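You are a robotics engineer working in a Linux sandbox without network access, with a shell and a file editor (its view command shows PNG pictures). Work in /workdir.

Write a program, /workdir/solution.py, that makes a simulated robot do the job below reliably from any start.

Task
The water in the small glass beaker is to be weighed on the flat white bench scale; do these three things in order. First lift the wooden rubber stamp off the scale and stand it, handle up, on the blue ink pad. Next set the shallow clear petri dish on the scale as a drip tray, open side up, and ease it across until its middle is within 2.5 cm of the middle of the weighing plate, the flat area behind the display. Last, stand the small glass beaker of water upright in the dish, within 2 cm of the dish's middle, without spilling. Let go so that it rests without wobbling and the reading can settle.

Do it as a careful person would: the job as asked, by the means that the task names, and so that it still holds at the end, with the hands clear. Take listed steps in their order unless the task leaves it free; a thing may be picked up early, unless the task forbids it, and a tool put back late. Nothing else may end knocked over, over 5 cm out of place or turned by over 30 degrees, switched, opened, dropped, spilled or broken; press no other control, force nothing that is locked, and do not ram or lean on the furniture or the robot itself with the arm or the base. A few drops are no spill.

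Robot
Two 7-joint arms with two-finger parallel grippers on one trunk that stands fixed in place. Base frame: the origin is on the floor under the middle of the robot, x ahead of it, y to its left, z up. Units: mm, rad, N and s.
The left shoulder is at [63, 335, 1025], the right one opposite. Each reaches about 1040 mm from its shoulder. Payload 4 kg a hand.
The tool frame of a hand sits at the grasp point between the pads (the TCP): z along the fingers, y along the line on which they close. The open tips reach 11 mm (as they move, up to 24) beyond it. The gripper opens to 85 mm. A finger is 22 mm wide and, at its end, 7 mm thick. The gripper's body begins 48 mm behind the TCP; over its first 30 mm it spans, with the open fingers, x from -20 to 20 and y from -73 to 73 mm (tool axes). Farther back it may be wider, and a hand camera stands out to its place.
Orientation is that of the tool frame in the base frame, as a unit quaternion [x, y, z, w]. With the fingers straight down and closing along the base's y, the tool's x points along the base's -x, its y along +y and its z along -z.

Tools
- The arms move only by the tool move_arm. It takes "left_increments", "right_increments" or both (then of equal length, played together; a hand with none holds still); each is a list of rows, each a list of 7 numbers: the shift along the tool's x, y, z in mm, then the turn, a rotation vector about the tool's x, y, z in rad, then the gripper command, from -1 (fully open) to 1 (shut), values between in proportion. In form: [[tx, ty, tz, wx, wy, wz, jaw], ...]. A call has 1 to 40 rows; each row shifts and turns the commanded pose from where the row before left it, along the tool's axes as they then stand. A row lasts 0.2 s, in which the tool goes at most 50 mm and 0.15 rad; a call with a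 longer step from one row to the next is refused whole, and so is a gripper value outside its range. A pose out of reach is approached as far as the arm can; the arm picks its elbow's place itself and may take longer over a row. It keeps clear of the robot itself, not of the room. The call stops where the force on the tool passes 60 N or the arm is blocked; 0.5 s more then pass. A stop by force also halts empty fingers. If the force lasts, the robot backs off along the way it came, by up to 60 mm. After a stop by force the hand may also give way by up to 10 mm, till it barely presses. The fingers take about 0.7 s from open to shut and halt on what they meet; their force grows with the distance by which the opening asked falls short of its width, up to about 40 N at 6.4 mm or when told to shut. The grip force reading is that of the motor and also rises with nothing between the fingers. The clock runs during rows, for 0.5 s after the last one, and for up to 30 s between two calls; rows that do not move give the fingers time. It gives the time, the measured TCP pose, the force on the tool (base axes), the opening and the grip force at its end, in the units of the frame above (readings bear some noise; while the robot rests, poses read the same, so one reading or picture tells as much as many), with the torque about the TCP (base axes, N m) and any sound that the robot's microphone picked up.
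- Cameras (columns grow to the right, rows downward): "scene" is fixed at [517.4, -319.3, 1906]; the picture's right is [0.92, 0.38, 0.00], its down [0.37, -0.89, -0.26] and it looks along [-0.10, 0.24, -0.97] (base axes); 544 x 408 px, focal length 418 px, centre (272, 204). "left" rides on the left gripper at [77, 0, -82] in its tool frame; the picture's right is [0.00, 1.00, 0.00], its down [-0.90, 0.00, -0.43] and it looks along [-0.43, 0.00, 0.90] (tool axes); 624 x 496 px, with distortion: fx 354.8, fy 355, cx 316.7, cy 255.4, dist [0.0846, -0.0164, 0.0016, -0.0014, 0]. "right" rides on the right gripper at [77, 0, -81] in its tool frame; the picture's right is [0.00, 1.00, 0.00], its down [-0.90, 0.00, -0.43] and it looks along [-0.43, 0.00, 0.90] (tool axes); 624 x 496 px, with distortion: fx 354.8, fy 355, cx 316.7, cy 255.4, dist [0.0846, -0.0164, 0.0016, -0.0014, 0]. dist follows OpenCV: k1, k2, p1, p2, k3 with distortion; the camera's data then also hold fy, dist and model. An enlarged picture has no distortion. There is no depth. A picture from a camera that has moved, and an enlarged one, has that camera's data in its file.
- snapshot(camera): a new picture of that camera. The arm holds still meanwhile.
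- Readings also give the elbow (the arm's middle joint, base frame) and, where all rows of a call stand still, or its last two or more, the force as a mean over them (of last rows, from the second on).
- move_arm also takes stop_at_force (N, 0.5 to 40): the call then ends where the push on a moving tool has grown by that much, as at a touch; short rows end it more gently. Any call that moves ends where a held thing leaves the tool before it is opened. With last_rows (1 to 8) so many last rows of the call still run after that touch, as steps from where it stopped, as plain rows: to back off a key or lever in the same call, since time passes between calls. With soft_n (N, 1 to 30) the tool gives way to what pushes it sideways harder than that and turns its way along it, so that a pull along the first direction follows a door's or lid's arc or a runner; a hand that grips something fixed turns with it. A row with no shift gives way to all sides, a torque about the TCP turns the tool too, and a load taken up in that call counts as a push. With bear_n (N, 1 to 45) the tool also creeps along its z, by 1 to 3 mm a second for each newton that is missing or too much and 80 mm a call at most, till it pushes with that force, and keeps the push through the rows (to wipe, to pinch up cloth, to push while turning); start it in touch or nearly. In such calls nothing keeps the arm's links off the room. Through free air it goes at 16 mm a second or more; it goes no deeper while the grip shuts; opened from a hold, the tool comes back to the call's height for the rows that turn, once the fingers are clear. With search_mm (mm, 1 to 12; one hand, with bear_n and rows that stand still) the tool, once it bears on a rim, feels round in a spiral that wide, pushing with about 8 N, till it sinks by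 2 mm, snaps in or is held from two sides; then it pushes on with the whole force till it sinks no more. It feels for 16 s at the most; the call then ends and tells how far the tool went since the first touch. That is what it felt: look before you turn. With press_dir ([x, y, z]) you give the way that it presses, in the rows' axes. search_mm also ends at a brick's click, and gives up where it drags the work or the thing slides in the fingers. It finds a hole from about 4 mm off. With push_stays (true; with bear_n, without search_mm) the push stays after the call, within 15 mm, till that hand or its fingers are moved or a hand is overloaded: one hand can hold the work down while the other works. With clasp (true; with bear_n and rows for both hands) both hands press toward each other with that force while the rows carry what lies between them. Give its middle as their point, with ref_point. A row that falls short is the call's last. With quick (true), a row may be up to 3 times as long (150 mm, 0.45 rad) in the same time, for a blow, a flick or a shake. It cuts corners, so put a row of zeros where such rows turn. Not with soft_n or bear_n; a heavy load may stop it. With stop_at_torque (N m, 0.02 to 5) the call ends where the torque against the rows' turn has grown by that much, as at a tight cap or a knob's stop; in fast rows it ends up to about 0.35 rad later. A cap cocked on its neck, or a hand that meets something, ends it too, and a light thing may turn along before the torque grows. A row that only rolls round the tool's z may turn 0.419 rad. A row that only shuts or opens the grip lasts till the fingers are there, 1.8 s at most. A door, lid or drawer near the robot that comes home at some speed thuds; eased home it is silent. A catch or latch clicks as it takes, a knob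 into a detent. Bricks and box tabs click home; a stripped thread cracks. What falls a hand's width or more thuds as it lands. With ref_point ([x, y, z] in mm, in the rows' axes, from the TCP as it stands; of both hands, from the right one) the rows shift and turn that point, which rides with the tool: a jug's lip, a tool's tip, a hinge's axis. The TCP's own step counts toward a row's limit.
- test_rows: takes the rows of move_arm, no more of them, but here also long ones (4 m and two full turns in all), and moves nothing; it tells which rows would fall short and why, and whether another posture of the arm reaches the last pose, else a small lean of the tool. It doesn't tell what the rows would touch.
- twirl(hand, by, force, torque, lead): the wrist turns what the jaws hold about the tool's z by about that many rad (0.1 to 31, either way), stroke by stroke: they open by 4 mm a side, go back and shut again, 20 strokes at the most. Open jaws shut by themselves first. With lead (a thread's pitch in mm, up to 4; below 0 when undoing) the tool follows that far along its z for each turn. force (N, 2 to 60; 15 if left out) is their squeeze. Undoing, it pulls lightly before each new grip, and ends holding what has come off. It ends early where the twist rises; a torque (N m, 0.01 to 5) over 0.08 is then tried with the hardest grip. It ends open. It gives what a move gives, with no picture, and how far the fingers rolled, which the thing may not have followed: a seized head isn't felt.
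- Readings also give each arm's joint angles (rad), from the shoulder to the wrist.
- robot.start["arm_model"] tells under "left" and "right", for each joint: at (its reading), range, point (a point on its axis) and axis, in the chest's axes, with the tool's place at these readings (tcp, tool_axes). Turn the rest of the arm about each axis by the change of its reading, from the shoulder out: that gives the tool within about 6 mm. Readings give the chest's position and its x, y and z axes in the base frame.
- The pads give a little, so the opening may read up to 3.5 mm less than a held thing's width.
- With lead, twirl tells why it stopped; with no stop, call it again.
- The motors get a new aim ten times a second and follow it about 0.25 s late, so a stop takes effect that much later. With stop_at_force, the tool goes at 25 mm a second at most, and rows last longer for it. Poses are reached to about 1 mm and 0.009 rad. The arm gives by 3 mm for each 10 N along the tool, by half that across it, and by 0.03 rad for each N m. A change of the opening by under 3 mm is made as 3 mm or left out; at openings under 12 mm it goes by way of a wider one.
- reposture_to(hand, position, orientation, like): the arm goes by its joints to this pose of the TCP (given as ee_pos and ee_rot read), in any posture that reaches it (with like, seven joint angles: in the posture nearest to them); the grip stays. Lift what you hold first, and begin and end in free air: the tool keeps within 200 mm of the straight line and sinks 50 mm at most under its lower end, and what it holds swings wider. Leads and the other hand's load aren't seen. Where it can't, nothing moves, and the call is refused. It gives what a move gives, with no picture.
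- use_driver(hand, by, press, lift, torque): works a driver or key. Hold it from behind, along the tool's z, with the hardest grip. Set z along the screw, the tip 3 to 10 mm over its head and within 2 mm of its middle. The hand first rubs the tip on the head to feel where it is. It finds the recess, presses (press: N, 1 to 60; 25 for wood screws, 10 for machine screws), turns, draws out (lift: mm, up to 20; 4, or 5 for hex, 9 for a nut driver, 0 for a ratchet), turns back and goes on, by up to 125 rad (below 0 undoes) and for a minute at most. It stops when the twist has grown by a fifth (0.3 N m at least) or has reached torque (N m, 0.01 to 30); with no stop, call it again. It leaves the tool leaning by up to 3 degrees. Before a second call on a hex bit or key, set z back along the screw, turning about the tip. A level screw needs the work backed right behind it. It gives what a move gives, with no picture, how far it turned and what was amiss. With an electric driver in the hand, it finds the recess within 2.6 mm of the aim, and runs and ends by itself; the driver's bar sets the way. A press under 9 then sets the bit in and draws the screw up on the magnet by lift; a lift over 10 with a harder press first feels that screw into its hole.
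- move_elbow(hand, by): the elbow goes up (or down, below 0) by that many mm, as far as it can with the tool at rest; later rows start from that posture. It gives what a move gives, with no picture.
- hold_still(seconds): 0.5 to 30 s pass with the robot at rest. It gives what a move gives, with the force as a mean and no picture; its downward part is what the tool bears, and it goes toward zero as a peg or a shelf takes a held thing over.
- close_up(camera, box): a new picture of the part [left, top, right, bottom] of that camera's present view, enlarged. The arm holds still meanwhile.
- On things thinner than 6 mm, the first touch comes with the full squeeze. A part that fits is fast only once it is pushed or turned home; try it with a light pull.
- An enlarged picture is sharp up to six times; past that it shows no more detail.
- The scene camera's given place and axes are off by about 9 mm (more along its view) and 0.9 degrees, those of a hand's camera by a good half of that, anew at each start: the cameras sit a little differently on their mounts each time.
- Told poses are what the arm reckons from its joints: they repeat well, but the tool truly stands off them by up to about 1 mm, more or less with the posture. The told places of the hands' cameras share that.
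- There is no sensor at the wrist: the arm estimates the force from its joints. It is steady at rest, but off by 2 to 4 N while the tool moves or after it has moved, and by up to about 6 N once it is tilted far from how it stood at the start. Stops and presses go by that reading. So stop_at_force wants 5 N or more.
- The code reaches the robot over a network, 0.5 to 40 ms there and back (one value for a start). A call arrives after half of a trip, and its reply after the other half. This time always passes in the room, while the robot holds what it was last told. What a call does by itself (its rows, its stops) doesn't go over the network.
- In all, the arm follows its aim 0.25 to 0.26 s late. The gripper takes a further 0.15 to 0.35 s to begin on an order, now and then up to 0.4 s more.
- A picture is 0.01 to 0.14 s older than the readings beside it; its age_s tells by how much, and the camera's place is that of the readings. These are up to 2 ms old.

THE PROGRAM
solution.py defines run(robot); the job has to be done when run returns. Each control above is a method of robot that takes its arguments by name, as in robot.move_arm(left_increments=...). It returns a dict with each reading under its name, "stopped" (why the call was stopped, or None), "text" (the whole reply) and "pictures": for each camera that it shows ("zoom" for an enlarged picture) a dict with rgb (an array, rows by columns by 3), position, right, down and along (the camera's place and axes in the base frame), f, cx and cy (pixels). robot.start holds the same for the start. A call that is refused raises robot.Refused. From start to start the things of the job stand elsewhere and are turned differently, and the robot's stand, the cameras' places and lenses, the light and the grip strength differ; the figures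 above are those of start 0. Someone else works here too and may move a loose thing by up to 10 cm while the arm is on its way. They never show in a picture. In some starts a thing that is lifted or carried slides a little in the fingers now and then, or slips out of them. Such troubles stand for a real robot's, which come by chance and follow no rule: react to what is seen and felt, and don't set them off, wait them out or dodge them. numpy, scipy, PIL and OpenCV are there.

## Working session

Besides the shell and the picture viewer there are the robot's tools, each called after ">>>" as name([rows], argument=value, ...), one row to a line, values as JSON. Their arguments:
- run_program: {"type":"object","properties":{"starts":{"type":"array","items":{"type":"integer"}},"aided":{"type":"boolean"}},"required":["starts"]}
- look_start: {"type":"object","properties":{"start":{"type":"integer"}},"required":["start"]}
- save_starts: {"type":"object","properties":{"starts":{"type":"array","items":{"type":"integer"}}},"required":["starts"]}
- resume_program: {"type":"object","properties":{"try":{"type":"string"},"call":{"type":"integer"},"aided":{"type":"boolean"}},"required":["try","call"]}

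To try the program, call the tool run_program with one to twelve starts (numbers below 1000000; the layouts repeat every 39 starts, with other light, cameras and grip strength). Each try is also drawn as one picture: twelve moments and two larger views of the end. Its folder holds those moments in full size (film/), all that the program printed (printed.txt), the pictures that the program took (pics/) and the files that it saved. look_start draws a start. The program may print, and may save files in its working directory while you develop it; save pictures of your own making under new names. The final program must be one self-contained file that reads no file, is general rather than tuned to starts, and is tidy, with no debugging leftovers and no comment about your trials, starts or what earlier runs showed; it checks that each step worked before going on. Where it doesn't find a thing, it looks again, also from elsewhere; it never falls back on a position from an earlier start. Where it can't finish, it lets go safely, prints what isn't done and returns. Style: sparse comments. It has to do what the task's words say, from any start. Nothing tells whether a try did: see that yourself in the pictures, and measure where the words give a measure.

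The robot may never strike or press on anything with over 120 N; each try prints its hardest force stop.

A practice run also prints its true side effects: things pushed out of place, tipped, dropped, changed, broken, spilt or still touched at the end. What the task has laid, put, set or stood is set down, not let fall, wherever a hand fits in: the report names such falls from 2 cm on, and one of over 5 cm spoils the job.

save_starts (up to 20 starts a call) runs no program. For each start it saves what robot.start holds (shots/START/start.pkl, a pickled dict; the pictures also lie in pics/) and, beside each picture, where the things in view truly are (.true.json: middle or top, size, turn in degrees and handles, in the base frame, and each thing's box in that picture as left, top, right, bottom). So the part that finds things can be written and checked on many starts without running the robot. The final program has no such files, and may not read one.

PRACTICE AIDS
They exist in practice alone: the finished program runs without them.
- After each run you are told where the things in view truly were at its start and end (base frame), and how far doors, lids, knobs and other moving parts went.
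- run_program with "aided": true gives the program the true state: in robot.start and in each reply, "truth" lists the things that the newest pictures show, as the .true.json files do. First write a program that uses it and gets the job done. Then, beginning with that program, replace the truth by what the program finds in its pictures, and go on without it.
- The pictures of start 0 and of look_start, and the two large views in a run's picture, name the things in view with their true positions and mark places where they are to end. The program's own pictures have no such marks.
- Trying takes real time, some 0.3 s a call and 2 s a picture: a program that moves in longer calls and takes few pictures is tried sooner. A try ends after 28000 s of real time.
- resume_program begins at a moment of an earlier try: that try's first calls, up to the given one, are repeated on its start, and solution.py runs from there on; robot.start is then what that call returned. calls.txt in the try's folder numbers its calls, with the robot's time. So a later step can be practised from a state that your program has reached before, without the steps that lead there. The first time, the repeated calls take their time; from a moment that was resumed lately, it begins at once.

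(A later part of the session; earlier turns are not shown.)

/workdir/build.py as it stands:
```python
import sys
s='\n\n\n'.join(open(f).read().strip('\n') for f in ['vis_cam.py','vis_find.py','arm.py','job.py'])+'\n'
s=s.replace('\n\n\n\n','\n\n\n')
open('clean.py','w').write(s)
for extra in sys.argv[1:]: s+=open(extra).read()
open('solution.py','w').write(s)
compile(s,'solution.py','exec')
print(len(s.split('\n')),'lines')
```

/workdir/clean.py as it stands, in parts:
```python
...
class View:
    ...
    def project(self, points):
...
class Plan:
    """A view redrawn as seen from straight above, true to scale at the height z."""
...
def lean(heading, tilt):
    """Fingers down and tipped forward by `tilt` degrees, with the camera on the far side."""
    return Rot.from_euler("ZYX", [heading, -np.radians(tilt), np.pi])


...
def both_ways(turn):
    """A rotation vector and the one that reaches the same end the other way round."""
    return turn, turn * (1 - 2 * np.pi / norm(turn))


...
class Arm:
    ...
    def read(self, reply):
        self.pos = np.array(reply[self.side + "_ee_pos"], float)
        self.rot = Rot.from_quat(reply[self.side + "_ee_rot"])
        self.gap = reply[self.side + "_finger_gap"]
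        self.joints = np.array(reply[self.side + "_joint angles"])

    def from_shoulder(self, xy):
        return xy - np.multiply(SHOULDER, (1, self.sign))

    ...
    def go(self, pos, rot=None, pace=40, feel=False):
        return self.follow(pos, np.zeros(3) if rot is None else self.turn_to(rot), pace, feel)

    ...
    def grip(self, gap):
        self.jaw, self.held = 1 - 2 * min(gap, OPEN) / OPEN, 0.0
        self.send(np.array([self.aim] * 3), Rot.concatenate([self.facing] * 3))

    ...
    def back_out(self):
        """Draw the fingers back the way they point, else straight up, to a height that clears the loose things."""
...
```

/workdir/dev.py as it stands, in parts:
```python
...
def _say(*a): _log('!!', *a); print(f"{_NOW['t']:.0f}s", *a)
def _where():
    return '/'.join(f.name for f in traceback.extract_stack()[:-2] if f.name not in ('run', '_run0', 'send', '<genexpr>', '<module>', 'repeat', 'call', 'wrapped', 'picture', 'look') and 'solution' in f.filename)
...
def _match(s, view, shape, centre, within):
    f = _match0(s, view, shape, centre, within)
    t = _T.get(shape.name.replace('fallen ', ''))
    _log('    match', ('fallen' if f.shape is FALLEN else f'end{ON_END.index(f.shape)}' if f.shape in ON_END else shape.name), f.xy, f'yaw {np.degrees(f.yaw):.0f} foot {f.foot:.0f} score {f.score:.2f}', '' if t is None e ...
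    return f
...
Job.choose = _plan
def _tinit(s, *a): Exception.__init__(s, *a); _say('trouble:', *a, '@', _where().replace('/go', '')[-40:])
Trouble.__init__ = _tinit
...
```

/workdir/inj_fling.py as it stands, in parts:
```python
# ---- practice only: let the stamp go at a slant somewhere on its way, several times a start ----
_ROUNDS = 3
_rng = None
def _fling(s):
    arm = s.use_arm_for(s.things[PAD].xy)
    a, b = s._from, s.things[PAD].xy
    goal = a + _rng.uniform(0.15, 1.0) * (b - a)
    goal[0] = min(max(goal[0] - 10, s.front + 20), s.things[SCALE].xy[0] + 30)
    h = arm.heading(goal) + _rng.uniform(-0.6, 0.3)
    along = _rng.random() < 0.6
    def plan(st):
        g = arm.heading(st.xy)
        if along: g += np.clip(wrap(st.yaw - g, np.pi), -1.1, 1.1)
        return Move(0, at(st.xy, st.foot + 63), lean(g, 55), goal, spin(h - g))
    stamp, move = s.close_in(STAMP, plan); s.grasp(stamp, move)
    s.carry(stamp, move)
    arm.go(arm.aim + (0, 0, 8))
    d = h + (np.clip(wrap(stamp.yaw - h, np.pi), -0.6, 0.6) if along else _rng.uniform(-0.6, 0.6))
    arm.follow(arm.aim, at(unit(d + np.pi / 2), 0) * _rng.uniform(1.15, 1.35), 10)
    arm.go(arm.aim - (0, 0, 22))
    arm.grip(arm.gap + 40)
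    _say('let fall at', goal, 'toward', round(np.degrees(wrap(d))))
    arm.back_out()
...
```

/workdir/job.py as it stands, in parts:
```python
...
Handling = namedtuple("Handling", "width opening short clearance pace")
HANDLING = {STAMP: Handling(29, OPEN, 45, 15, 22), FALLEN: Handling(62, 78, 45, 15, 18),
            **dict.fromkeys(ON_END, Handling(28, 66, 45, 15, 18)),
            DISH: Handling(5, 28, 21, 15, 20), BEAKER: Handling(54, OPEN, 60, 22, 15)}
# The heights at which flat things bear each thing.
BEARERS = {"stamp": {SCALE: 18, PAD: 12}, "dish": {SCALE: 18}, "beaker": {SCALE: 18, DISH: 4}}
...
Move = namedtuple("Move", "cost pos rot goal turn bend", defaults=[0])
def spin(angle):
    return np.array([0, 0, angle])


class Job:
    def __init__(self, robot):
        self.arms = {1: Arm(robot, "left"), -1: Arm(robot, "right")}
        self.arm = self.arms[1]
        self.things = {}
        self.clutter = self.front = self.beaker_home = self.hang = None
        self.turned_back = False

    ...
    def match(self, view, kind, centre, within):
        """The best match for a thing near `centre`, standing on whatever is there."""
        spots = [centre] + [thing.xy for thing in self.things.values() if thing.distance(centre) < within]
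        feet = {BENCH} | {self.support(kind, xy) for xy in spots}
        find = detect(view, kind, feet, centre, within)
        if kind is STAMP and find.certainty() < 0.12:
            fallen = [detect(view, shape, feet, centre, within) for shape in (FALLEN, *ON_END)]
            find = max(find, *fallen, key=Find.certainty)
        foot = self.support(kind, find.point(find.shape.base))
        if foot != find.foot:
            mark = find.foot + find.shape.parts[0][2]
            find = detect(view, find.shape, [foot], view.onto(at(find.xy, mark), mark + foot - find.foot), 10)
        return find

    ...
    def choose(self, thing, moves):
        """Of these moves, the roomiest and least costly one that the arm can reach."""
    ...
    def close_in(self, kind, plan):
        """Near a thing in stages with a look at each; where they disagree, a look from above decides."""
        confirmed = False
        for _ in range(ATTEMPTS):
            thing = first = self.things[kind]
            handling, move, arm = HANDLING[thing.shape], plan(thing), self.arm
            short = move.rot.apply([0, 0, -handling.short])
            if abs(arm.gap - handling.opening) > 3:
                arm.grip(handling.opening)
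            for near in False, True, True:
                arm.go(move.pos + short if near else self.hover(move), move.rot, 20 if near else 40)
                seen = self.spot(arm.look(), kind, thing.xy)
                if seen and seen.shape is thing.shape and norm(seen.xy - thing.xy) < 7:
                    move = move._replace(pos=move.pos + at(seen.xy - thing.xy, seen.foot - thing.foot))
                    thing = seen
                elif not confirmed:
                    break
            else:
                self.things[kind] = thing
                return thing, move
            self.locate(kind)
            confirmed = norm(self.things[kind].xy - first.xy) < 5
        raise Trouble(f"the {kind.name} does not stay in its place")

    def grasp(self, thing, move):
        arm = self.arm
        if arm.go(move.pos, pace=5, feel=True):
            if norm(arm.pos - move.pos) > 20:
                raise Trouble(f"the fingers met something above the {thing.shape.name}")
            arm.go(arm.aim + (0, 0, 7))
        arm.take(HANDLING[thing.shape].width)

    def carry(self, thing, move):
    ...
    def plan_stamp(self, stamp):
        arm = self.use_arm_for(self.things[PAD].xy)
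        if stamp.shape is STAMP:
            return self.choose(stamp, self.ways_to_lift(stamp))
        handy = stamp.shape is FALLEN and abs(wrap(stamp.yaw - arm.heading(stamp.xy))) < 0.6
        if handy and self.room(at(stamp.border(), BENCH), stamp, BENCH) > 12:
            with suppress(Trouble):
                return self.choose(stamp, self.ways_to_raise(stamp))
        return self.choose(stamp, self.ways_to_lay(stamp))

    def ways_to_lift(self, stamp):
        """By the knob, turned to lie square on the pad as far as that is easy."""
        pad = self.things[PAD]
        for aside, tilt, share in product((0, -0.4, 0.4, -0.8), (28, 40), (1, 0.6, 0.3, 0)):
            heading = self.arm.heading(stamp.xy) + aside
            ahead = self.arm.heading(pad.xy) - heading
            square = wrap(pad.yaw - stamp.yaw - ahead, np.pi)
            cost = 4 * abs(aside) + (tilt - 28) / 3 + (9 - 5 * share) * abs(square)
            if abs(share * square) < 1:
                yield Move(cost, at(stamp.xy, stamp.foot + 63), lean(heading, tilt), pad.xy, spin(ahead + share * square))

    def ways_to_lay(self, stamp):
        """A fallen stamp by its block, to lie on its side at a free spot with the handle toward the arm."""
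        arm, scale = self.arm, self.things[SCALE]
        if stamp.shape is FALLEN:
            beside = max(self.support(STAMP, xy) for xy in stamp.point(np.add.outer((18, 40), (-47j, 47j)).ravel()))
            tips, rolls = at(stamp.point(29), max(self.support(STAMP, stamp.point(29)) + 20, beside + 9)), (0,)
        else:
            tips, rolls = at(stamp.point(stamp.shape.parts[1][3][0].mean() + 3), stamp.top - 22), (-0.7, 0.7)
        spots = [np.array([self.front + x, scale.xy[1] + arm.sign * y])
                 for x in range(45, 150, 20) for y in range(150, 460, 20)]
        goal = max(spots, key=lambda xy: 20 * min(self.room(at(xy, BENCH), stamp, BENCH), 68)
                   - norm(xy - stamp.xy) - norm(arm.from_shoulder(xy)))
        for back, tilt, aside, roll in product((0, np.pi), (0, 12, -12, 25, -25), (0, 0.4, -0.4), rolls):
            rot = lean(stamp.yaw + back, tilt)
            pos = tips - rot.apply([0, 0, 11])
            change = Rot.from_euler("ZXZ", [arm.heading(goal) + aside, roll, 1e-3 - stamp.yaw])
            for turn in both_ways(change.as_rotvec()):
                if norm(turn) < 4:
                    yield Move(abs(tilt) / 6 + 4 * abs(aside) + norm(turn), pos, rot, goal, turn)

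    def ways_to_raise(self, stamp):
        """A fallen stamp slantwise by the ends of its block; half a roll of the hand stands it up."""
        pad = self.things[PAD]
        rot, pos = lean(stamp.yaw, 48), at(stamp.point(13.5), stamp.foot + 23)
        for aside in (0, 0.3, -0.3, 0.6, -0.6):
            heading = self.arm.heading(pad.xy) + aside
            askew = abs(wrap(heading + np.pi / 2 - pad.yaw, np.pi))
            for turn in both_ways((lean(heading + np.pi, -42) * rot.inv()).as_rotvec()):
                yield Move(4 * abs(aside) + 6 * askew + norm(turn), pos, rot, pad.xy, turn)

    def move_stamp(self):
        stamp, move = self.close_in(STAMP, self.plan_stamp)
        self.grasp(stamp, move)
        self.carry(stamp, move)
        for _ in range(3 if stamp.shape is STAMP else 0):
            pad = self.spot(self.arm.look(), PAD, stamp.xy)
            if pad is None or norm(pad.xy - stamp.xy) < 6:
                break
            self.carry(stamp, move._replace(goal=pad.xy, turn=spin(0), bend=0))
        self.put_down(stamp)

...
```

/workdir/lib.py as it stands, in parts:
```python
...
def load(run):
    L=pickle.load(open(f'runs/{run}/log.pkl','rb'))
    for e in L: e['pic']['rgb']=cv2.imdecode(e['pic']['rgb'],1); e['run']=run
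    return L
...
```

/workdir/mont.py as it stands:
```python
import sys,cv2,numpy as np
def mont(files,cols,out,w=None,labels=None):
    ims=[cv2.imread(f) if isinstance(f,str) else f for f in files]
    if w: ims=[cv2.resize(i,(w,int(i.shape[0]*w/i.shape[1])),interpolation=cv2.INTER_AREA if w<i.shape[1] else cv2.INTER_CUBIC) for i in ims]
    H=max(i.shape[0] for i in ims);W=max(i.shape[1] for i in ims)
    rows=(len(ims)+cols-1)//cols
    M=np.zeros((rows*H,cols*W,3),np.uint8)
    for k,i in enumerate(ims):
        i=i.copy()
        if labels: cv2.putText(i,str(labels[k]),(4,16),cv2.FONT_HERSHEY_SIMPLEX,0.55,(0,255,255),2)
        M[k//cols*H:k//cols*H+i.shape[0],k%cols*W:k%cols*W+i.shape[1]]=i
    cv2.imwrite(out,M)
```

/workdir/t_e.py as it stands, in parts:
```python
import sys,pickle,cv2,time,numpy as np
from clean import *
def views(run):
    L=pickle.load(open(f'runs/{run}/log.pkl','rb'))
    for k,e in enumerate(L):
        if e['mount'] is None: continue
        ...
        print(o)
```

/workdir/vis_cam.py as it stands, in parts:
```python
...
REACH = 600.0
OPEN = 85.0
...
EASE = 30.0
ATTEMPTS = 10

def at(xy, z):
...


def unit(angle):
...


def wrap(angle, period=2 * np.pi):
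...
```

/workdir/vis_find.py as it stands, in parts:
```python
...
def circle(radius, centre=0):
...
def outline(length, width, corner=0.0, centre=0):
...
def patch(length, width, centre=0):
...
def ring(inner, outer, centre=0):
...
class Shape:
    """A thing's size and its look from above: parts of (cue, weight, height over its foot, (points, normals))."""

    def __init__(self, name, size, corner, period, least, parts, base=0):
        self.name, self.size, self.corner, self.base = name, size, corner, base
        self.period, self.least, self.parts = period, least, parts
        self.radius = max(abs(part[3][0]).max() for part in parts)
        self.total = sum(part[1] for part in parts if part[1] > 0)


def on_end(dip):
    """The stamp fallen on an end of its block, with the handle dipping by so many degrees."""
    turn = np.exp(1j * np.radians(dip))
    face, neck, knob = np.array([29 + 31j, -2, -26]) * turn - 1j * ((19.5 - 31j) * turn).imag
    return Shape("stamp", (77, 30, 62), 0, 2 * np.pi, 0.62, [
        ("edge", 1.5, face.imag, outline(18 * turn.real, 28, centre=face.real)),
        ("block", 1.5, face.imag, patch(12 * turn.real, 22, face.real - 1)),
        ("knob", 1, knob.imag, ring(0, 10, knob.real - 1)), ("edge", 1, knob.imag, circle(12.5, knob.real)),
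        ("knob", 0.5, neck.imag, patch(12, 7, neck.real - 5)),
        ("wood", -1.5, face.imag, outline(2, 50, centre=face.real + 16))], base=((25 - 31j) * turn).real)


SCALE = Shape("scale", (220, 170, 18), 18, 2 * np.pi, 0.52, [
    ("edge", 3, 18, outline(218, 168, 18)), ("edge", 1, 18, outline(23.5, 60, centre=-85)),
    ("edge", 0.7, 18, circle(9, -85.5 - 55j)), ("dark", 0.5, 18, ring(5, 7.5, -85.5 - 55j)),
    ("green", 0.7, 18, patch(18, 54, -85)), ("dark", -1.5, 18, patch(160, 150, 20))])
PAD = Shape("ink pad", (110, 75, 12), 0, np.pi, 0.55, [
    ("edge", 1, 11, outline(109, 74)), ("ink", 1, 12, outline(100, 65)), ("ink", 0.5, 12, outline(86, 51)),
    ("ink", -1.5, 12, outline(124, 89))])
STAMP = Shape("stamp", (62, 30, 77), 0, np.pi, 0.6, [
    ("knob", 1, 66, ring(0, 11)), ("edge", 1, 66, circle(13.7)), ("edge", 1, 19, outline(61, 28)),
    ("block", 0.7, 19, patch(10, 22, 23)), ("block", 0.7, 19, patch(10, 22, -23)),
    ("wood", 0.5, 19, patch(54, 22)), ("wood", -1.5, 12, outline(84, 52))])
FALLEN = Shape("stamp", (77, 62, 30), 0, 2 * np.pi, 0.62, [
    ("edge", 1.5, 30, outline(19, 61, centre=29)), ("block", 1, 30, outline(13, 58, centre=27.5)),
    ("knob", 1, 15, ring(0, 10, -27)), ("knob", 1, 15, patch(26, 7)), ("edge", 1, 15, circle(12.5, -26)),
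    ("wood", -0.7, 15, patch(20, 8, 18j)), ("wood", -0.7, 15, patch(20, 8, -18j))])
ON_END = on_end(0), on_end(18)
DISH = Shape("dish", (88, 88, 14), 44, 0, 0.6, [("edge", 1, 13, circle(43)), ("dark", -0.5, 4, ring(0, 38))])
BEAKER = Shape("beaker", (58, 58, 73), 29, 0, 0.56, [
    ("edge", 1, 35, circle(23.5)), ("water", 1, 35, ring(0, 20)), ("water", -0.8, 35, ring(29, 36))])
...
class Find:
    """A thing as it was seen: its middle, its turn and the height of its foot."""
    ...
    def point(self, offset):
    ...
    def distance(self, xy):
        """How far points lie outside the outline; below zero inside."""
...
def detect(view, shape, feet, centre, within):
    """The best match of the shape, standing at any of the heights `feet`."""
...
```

```bash
cd /workdir && python - <<'E'
s=open('vis_find.py').read()
old=s[s.index('STAMP = Shape("stamp"'):s.index('FALLEN = Shape')]
s=s.replace(old,'STAMP = standing(0)\nLEANING = tuple(standing(tilt) for tilt in (0.27, 0.42j, 0.3 + 0.3j, 0.3 - 0.3j))\n')
s=s.replace('def on_end(dip):','''def standing(tilt):
    """The stamp with its knob at the origin, leaning by `tilt` (rad; real along its block, imaginary across)."""
    block, rise = -45 * tilt, 18 * abs(tilt)
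    top = 19 + rise
    return Shape("stamp", (62, 30, 77), 0, 2 * np.pi if tilt else np.pi, 0.66 if tilt else 0.6, [
        ("knob", 1, 66 + rise / 2, ring(0, 11)), ("edge", 1, 66 + rise / 2, circle(13.7)),
        ("edge", 1, top, outline(61, 28, centre=block)),
        ("block", 0.7, top, patch(10, 22, block + 23)), ("block", 0.7, top, patch(10, 22, block - 23)),
        ("wood", 0.5, top, patch(54, 22, block)), ("wood", -1.5, top - 7, outline(84, 52, centre=block))], tilt=tilt)


def on_end(dip):''')
s=s.replace("parts, base=0):\n        self.name, self.size, self.corner, self.base = name, size, corner, base","parts, base=0, tilt=0):\n        self.name, self.size, self.corner, self.base, self.tilt = name, size, corner, base, tilt")
open('vis_find.py','w').write(s)
E
python build.py; cat > t_l.py <<'E'
import sys,glob,pickle
from t_e import *
from multiprocessing import Pool
SH=dict(zip(('up','l_along','l_across','l_d1','l_d2','side','end0','end18'),(STAMP,*LEANING,FALLEN,*ON_END)))
def cls(t):
    return 'up' if t['tilt']<5 else 'lean' if t['tilt']<50 else 'down'
def work(run):
    out=[];cnt={}
    for k,e,v in views(run):
        t=e['truth'].get('stamp')
        if not t or e['gap']<60 or not('locate' in e['tag'] or 'close_in' in e['tag']) or 'survey' in e['tag']: continue
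        uv=v.project(np.array(t['centre']))
        if not(40<uv[0]<584 and 40<uv[1]<400): continue
        key=(tuple(np.round(np.array(t['centre'])/6)),t['tilt']//4)
        cnt[key]=cnt.get(key,0)+1
        if cnt[key]>{'up':1,'lean':5,'down':2}[cls(t)]: continue
        r={n:detect(v,sh,{910,922,928} if n in('up','side') else {910,925},t['centre'][:2],40) for n,sh in SH.items()}
        out.append((run,k,t['centre'],t['yaw'],t['tilt'],e['tag'].split('/')[-1],{n:(f.score,f.xy-t['centre'][:2],np.degrees(f.yaw),f.foot) for n,f in r.items()}))
    return out
if __name__=='__main__':
    runs=[d[5:] for a in sys.argv[1:] for d in sorted(glob.glob(f'runs/{a}*'))]
    with Pool(2) as p: R=sum(p.map(work,runs,1),[])
    pickle.dump(R,open('t_l.pkl','wb'))
    for run,k,c,yaw,tilt,tag,r in sorted(R,key=lambda x:x[4]):
        b=max(r,key=lambda n:r[n][0]-SH[n].least)
        print(run[:3]+run[9:],k,f'z{c[2]:.0f} t{tilt}',tag[:5],b,np.round(r[b][1]).astype(int),' '.join(f'{x[0]*100:.0f}' for x in r.values()))
E
time python t_l.py 018 027 022 019_start206 > o1.txt; wc -l o1.txt; awk '{t=substr($4,2)+0; if (t>=5 && t<50) print}' o1.txt
```

```text
948 lines
233 o1.txt
018113 10 z954 t13 look_ l_along [-2  6] 63 81 53 62 62 50 47 72
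018113 11 z954 t13 close l_along [0 6] 65 79 51 57 56 51 42 63
018113 12 z954 t13 close l_along [0 6] 60 78 53 55 63 49 46 57
018113 13 z954 t13 look_ l_along [-3  7] 65 81 53 62 62 50 47 67
018113 14 z954 t13 close l_along [0 7] 65 79 52 59 56 50 49 61
018111 10 z956 t16 look_ l_d2 [2 9] 63 75 58 59 78 46 51 68
018111 11 z956 t16 close l_along [-1  5] 61 73 56 56 71 47 56 68
018111 12 z956 t16 look_ l_d2 [2 9] 62 74 57 59 77 43 49 66
018111 13 z956 t16 close l_along [0 7] 61 74 54 58 70 45 55 67
018111 14 z956 t16 close l_along [0 7] 58 71 53 55 61 45 48 67
027232 36 z956 t16 look_ end18 [ 0 -8] 62 77 55 68 59 50 69 75
027232 37 z956 t16 close up [ 0 -3] 64 69 53 62 51 39 52 62
027232 38 z956 t16 look_ end18 [-3 -7] 60 76 55 69 58 48 57 78
027232 39 z956 t16 close l_along [9 9] 63 69 53 62 54 39 52 60
027232 40 z956 t16 close up [ 0 -2] 61 66 52 61 54 31 48 61
018115 10 z958 t23 look_ end0 [1 3] 64 71 54 55 74 48 76 71
018115 12 z958 t23 close end18 [-1  4] 58 73 54 54 75 42 56 72
018115 13 z958 t23 look_ end18 [-2  6] 62 71 54 47 74 45 70 76
018115 14 z958 t23 close end18 [-1  4] 58 73 54 54 75 42 56 72
018115 15 z958 t23 close l_d2 [  0 -12] 63 68 55 53 73 41 55 69
018109 10 z959 t26 look_ end0 [3 2] 61 69 50 70 60 43 71 68
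018109 11 z959 t26 close end18 [3 9] 63 71 49 66 61 40 50 70
018109 12 z959 t26 look_ end18 [1 8] 61 69 49 69 61 43 68 70
018109 13 z959 t26 close end18 [6 8] 63 71 50 66 60 39 50 68
018109 14 z959 t26 close end18 [6 8] 55 70 50 66 57 44 52 73
027230 19 z956 t27 look_ l_d1 [-5 11] 58 67 67 78 62 45 50 56
027230 20 z956 t27 look_ l_d1 [-6 11] 61 72 69 77 62 45 48 61
027230 21 z956 t27 close end18 [-3 -6] 62 67 64 72 58 45 51 71
027230 22 z956 t27 look_ end18 [-1 -9] 57 63 65 75 60 42 51 76
027230 23 z956 t27 close end18 [  1 -24] 55 59 66 66 55 50 54 62
real	3m39.495s
user	7m5.582s
sys	0m4.253s
```

```bash
cd /workdir && awk '{t=substr($4,2)+0; if (t>=50 && ($6!="side" || $(NF-2)<70)) print}' o1.txt; echo; awk '{t=substr($4,2)+0; if (t<5 && ($6!="up" || $(NF-7)<76)) print}' o1.txt
cat > crop.py <<'E'
import sys
from t_e import *
from mont import mont
ims=[];lab=[]
for a in sys.argv[1:]:
    run,ks=a.split(':');ks=set(map(int,ks.split(',')))
    for k,e,v in views(run):
        if k in ks:
            t=e['truth']['stamp'];p=Plan(v,950,t['centre'],75,0.6)
            ims.append(np.uint8(np.clip(p.rgb,0,255)).transpose(1,0,2)[::-1,::-1].copy());lab.append(f"{run[9:]} {k} t{t['tilt']}")
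mont(ims,6,'v/a.png',w=251,labels=lab)
E
python crop.py 018_start115:10,12,13 018_start109:10,11,14,18,19,21 027_start232:36,37,38 027_start230:19,21,22 018_start113:10 018_start111:10 019_start206:15
```

```text
022225 32 z940 t76 close side [-2 -1] 42 52 45 47 51 69 44 38
019206 10 z942 t88 look_ end0 [-6 -6] 47 70 38 50 49 58 77 62
019206 11 z942 t88 look_ end0 [-5 -6] 58 69 39 47 52 57 82 68
019206 34 z942 t88 look_ end0 [ 0 -1] 44 54 36 56 49 63 89 75
019206 35 z942 t88 close end0 [0 0] 54 57 39 45 48 57 87 82
027230 45 z925 t89 close side [-1 -5] 37 43 38 40 39 65 41 36
022227 66 z925 t89 close side [ 4 -7] 36 42 43 42 42 64 38 37
027231 37 z939 t95 look_ end0 [3 1] 43 53 33 54 54 59 77 71
027231 38 z939 t95 close end18 [-5  0] 51 46 40 39 41 60 77 79
027233 22 z939 t95 look_ end0 [2 0] 41 60 36 54 54 58 74 69
027233 23 z939 t95 close end0 [ 3 -1] 55 46 39 42 42 55 76 75
027230 63 z928 t98 look_ side [ 5 -1] 49 43 46 40 43 66 51 44
027230 64 z928 t98 close side [ 6 -2] 35 43 40 40 39 66 49 39
022226 42 z928 t98 close side [5 5] 32 43 43 38 39 64 51 40
018109 18 z933 t108 look_ end18 [2 0] 48 55 42 41 42 39 51 63
018109 19 z933 t108 look_ end18 [2 0] 47 55 47 48 50 44 50 67
027228 22 z933 t108 look_ end18 [1 0] 57 56 39 41 47 41 52 73
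027228 23 z933 t108 close end18 [1 1] 43 51 35 38 37 38 49 62
027228 53 z951 t108 look_ end18 [2 0] 62 56 52 48 41 47 58 73
027228 54 z951 t108 close end18 [7 3] 47 47 44 45 44 44 56 65
027229 19 z933 t108 look_ end18 [ 3 -1] 61 61 39 44 49 39 53 78
027229 20 z933 t108 close end18 [4 2] 42 53 38 43 42 41 50 69
027231 10 z951 t108 look_ end18 [2 0] 68 57 50 45 39 45 62 85
027231 11 z951 t108 close end18 [-1  2] 49 50 46 39 42 62 83 87
027232 10 z933 t108 look_ end18 [ 2 -1] 66 58 44 48 42 45 55 83
027232 11 z933 t108 close end18 [ 3 -1] 50 42 39 40 35 59 62 85
022226 10 z933 t108 look_ end18 [2 0] 62 58 46 47 39 50 60 86
022226 11 z933 t108 close end18 [1 2] 46 56 39 44 40 40 51 80
022226 25 z933 t108 look_ end18 [1 0] 54 60 38 45 40 42 52 73
022226 26 z933 t108 close end18 [4 2] 43 52 42 42 39 42 53 68
022227 50 z933 t108 look_ end18 [2 0] 63 54 40 41 41 45 57 81
022227 51 z933 t108 close end18 [-4  0] 42 53 37 39 38 47 46 68

027230 7 z966 t0 close up [2 1] 70 70 57 64 57 43 68 69
027231 7 z966 t0 close up [3 1] 74 75 55 57 57 45 68 70
027232 7 z966 t0 close up [ 4 -2] 74 69 54 60 55 43 72 69
022224 7 z966 t0 close end0 [-1 -4] 71 69 60 55 62 47 75 68
022225 7 z966 t0 close up [ 3 -2] 73 72 54 54 56 44 72 64
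022226 7 z966 t0 close up [1 2] 75 67 66 66 73 43 68 66
```

View /workdir/v/a.png

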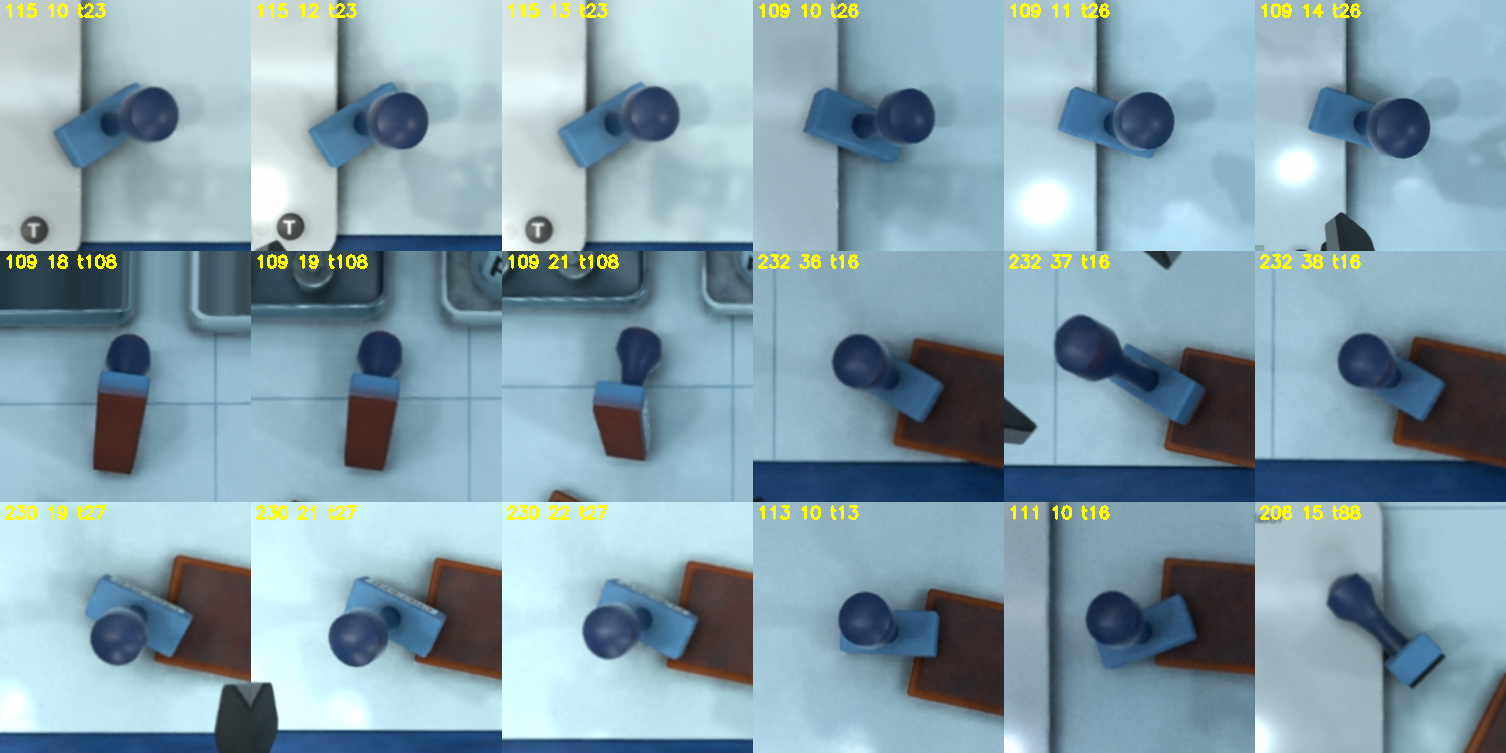

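```bash
cd /workdir && cat > t_m.py <<'E'
import pickle
from t_e import *
from multiprocessing import Pool
R=pickle.load(open('t_l.pkl','rb'))
def kind(x):
    run,k,c,yaw,tilt,tag,r=x
    if 5<=tilt<50: return 'lean'
    if tilt>=50: return 'end' if max(r['end0'][0],r['end18'][0])>r['side'][0] else None
    return 'up' if r['up'][0]<0.8 else None
def mk(dip,v):
    turn = np.exp(1j * np.radians(dip))
    face, neck, knob = np.array([29 + 31j, -2, -26]) * turn - 1j * ((19.5 - 31j) * turn).imag
    P=[("edge", 1.5, face.imag, outline(18 * turn.real, 28, centre=face.real)),
        ("block", 1.5, face.imag, patch(12 * turn.real, 22, face.real - 1)),
        ("knob", 1, knob.imag, ring(0, 10, knob.real - 1)), ("edge", 1, knob.imag, circle(12.5, knob.real)),
        ("knob", 0.5, neck.imag, patch(12, 7, neck.real - 5)),
        ("wood", -1.5, face.imag, outline(2, 50, centre=face.real + 16))]
    if v>=1: P[0]=("edge", 1.5, face.imag, outline(16 * turn.real, 28, centre=face.real-1)); P[1]=("block", 1.5, face.imag, patch(10 * turn.real, 22, face.real - 2))
    if v>=2: P.append(("dark",1,face.imag,patch(1,22,face.real+8.5)))
    if v>=3: P[4]=("block",-1,face.imag,patch(3,24,face.real-14))
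    if v==4: P[2]=("wood",-0.7,knob.imag,circle(19,knob.real));P.append(("knob", 1, knob.imag, ring(0, 10, knob.real - 1)))
    if v==5: P[3]=("edge", 1.5, knob.imag, circle(13.5, knob.real-1))
    return Shape("stamp", (77, 30, 62), 0, 2 * np.pi, 0.62, P)
def work(run):
    want={x[1]:x for x in R if x[0]==run and kind(x)};out=[]
    if not want: return out
    for k,e,v in views(run):
        if k in want:
            x=want[k]
            out.append((kind(x),run,k,max(x[6][n][0] for n in ('up','l_along','l_across','l_d1','l_d2')),[max(detect(v,mk(d,i),{910,925},x[2][:2],24).score for d in (0,18)) for i in range(6)]))
    return out
if __name__=='__main__':
    with Pool(2) as p: O=sum(p.map(work,sorted({x[0] for x in R}),1),[])
    np.set_printoptions(precision=2,suppress=True)
    for c in 'end','lean','up':
        S=np.array([o[4] for o in O if o[0]==c]);U=np.array([o[3] for o in O if o[0]==c])
        print(c,len(S),'\n min',S.min(0),'\n p20',np.percentile(S,20,0),'\n med',np.median(S,0),'\n max',S.max(0),'\n over standing min',(S-U[:,None]).min(0),'max',(S-U[:,None]).max(0))
E
time python t_m.py
```

```text
end 26 
 min [0.62 0.65 0.71 0.68 0.64 0.71] 
 p20 [0.68 0.76 0.8  0.78 0.76 0.77] 
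 med [0.77 0.79 0.82 0.81 0.79 0.82] 
 max [0.89 0.88 0.9  0.89 0.88 0.88] 
 over standing min [0.07 0.09 0.12 0.11 0.09 0.13] max [0.38 0.38 0.4  0.38 0.36 0.36]
lean 30 
 min [0.56 0.56 0.58 0.48 0.46 0.44] 
 p20 [0.61 0.62 0.65 0.55 0.5  0.54] 
 med [0.68 0.68 0.68 0.6  0.53 0.58] 
 max [0.78 0.78 0.82 0.72 0.68 0.73] 
 over standing min [-0.22 -0.22 -0.16 -0.23 -0.27 -0.27] max [ 0.02  0.02  0.05 -0.04 -0.08 -0.03]
up 9 
 min [0.67 0.67 0.65 0.56 0.49 0.58] 
 p20 [0.68 0.68 0.68 0.59 0.51 0.59] 
 med [0.7  0.69 0.69 0.61 0.53 0.6 ] 
 max [0.75 0.74 0.72 0.67 0.61 0.65] 
 over standing min [-0.13 -0.11 -0.1  -0.16 -0.23 -0.17] max [ 0.04  0.03  0.   -0.07 -0.15 -0.07]
real	1m9.927s
user	2m6.600s
sys	0m0.725s
```

```bash
cd /workdir && python - <<'E'
s=open('vis_find.py').read()
old=s[s.index('def standing(tilt)'):s.index('SCALE = Shape')]
new='''def standing(tilt):
    """The stamp under its knob, leaning by `tilt` (rad; real along its block, imaginary across)."""
    block, top, knob = -45 * tilt, 19 + 18 * abs(tilt), 66 + 9 * abs(tilt)
    return Shape("stamp", (62, 30, 77), 0, 2 * np.pi if tilt else np.pi, 0.62 if tilt else 0.6, [
        ("knob", 1, knob, ring(0, 11)), ("edge", 1, knob, circle(13.7)), ("edge", 1, top, outline(61, 28, 0, block)),
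        ("block", 0.7, top, patch(10, 22, block + 23)), ("block", 0.7, top, patch(10, 22, block - 23)),
        ("wood", 0.5, top, patch(54, 22, block)), ("wood", -1.5, top - 7, outline(84, 52, 0, block))], tilt=tilt)


def on_end(dip):
    """The stamp fallen onto an end of its block, with the handle dipping by `dip` (rad)."""
    turn = np.exp(1j * dip)
    base, face, knob = np.array([19.5 - 31j, 29 + 31j, -26]) * turn
    top, low = (face - base).imag, (knob - base).imag
    return Shape("stamp", (77, 30, 62), 0, 2 * np.pi, 0.63, [
        ("edge", 1.5, top, outline(16, 28, 0, face.real - 1)), ("block", 1.5, top, patch(10, 22, face.real - 2)),
        ("dark", 1, top, patch(1, 22, face.real + 8.5)), ("wood", -1.5, top, outline(2, 50, 0, face.real + 16)),
        ("knob", 1, low, ring(0, 10, knob.real - 1)), ("edge", 1, low, circle(12.5, knob.real)),
        ("block", -1, top, patch(3, 24, face.real - 14))], base=base.real + 5, tilt=dip)


'''
s=s.replace(old,new)
s=s.replace('ON_END = on_end(0), on_end(18)','ON_END = on_end(0), on_end(0.31)')
s=s.replace('''    """A thing's size and its look from above: parts of (cue, weight, height over its foot, (points, normals))."""
''','''    """A thing's size and its look from above: parts of (cue, weight, height over its foot, (points, normals)).

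    It counts as found from the score `least` on, and it rests on what is `base` along from its middle.
    """
''')
open('vis_find.py','w').write(s)

s=open('job.py').read()
old=s[s.index('HANDLING = {'):s.index('# The heights at which')]
new='''HANDLING = {**dict.fromkeys((STAMP, *LEANING), Handling(29, OPEN, 45, 15, 22)),
            **dict.fromkeys(ON_END, Handling(28, 66, 45, 15, 18)), FALLEN: Handling(62, 78, 45, 15, 18),
            DISH: Handling(5, 28, 21, 15, 20), BEAKER: Handling(54, OPEN, 60, 22, 15)}
'''
s=s.replace(old,new)
s=s.replace('''            fallen = [detect(view, shape, feet, centre, within) for shape in (FALLEN, *ON_END)]
            find = max(find, *fallen, key=Find.certainty)
''','''            upset = [detect(view, shape, feet, centre, within) for shape in (FALLEN, *ON_END, *LEANING)]
            find = max(find, *upset, key=Find.certainty)
''')
s=s.replace("if seen and seen.shape is thing.shape and norm(seen.xy - thing.xy) < 7:","if seen and HANDLING[seen.shape] is handling and norm(seen.xy - thing.xy) < 7:")
s=s.replace('''        confirmed = False
        for _ in range(ATTEMPTS):''','''        confirmed = False
        for _ in range(6):''')
s=s.replace('''        if stamp.shape is STAMP:
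            return self.choose(stamp, self.ways_to_lift(stamp))''','''        if stamp.shape in (STAMP, *LEANING):
            return self.choose(stamp, self.ways_to_lift(stamp))''')
old=s[s.index('    def ways_to_lift'):s.index('    def ways_to_lay')]
new='''    def ways_to_lift(self, stamp):
        """By the knob, set straight and turned to lie square on the pad as far as that is easy."""
        pad, slant = self.things[PAD], stamp.shape.tilt * np.exp(1j * stamp.yaw)
        knob = at(stamp.xy, stamp.foot + 63 + 15 * abs(slant))
        straighten = Rot.from_rotvec([slant.imag, -slant.real, 0])
        for aside, tilt, share in product((0, -0.4, 0.4, -0.8), (28, 40), (1, 0.6, 0.3, 0)):
            heading = self.arm.heading(stamp.xy) + aside
            ahead = self.arm.heading(pad.xy) - heading
            square = wrap(pad.yaw - stamp.yaw - ahead, np.pi)
            cost = 4 * abs(aside) + (tilt - 28) / 3 + (9 - 5 * share) * abs(square)
            if abs(share * square) < 1:
                turn = Rot.from_rotvec(spin(ahead + share * square)) * straighten
                yield Move(cost, knob, lean(heading, tilt), pad.xy, turn.as_rotvec())

'''
s=s.replace(old,new)
s=s.replace("stamp.point(stamp.shape.parts[1][3][0].mean() + 3)","stamp.point(30 - 35 * stamp.shape.tilt)")
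s=s.replace("- norm(xy - stamp.xy) - norm(arm.from_shoulder(xy)))","- norm(xy - stamp.xy) - 2 * abs(norm(arm.from_shoulder(xy)) - REACH))")
s=s.replace('''        for aside in (0, 0.3, -0.3, 0.6, -0.6):
            heading = self.arm.heading(pad.xy) + aside
            askew = abs(wrap(heading + np.pi / 2 - pad.yaw, np.pi))
            for turn in both_ways((lean(heading + np.pi, -42) * rot.inv()).as_rotvec()):
                yield Move(4 * abs(aside) + 6 * askew + norm(turn), pos, rot, pad.xy, turn)
''','''        for aside in np.linspace(-1.2, 1.2, 9):
            heading = self.arm.heading(pad.xy) + aside
            askew = abs(wrap(heading + np.pi / 2 - pad.yaw, np.pi))
            cramped = max(400 - norm(self.arm.from_shoulder(pad.xy - 170 * unit(heading))), 0)
            for turn in both_ways((lean(heading + np.pi, -42) * rot.inv()).as_rotvec()):
                yield Move(4 * abs(aside) + 4 * askew + cramped / 10 + norm(turn), pos, rot, pad.xy, turn)
''')
s=s.replace("for _ in range(3 if stamp.shape is STAMP else 0):","for _ in range(3 if stamp.shape is STAMP else 0):")
open('job.py','w').write(s)
s=open('vis_cam.py').read()
s=s.replace("ATTEMPTS = 10","ATTEMPTS = 16")
open('vis_cam.py','w').write(s)
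s=open('dev.py').read()
s=s.replace("if f.shape in ON_END else shape.name","if f.shape in ON_END else f'lean{LEANING.index(f.shape)}' if f.shape in LEANING else shape.name")
open('dev.py','w').write(s)
s=open('inj_fling.py').read()
s=s.replace("_rng.uniform(1.15, 1.35)","_rng.uniform(1.0, 1.2)").replace("arm.aim - (0, 0, 22)","arm.aim - (0, 0, 14)")
# every other round: let it go upright over an edge
s=s.replace('''    stamp, move = s.close_in(STAMP, plan); s.grasp(stamp, move)
''','''    if _rng.random() < _EDGE:
        flat = s.things[SCALE if _rng.random() < 0.5 else PAD]
        line = a + np.outer(np.linspace(0, 1, 200), b - a)
        goal = line[np.argmin(abs(flat.distance(line) - _rng.uniform(2, 16)))]
        stamp, move = s.close_in(STAMP, s.plan_stamp); s.grasp(stamp, move)
        s.carry(stamp, move._replace(goal=goal, turn=spin(_rng.uniform(-0.5, 0.5)), bend=0))
        arm.go(arm.aim - (0, 0, 8)); arm.grip(arm.gap + 40); _say('let fall at edge of', flat.shape.name); arm.back_out()
        return
    stamp, move = s.close_in(STAMP, plan); s.grasp(stamp, move)
''').replace("_ROUNDS = 3","_ROUNDS = 3\n_EDGE = 0.5")
open('inj_fling.py','w').write(s)
s=open('dev.py').read()
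s=s.replace("def _tinit(s, *a): Exception.__init__(s, *a); _say(","def _tinit(s, *a): Exception.__init__(s, *a); (_log if '_fling' in _where() or 'unwind' in _where() else _say)(")
open('dev.py','w').write(s)
E
python build.py dev.py inj_fling.py
```

```text
1069 lines
```

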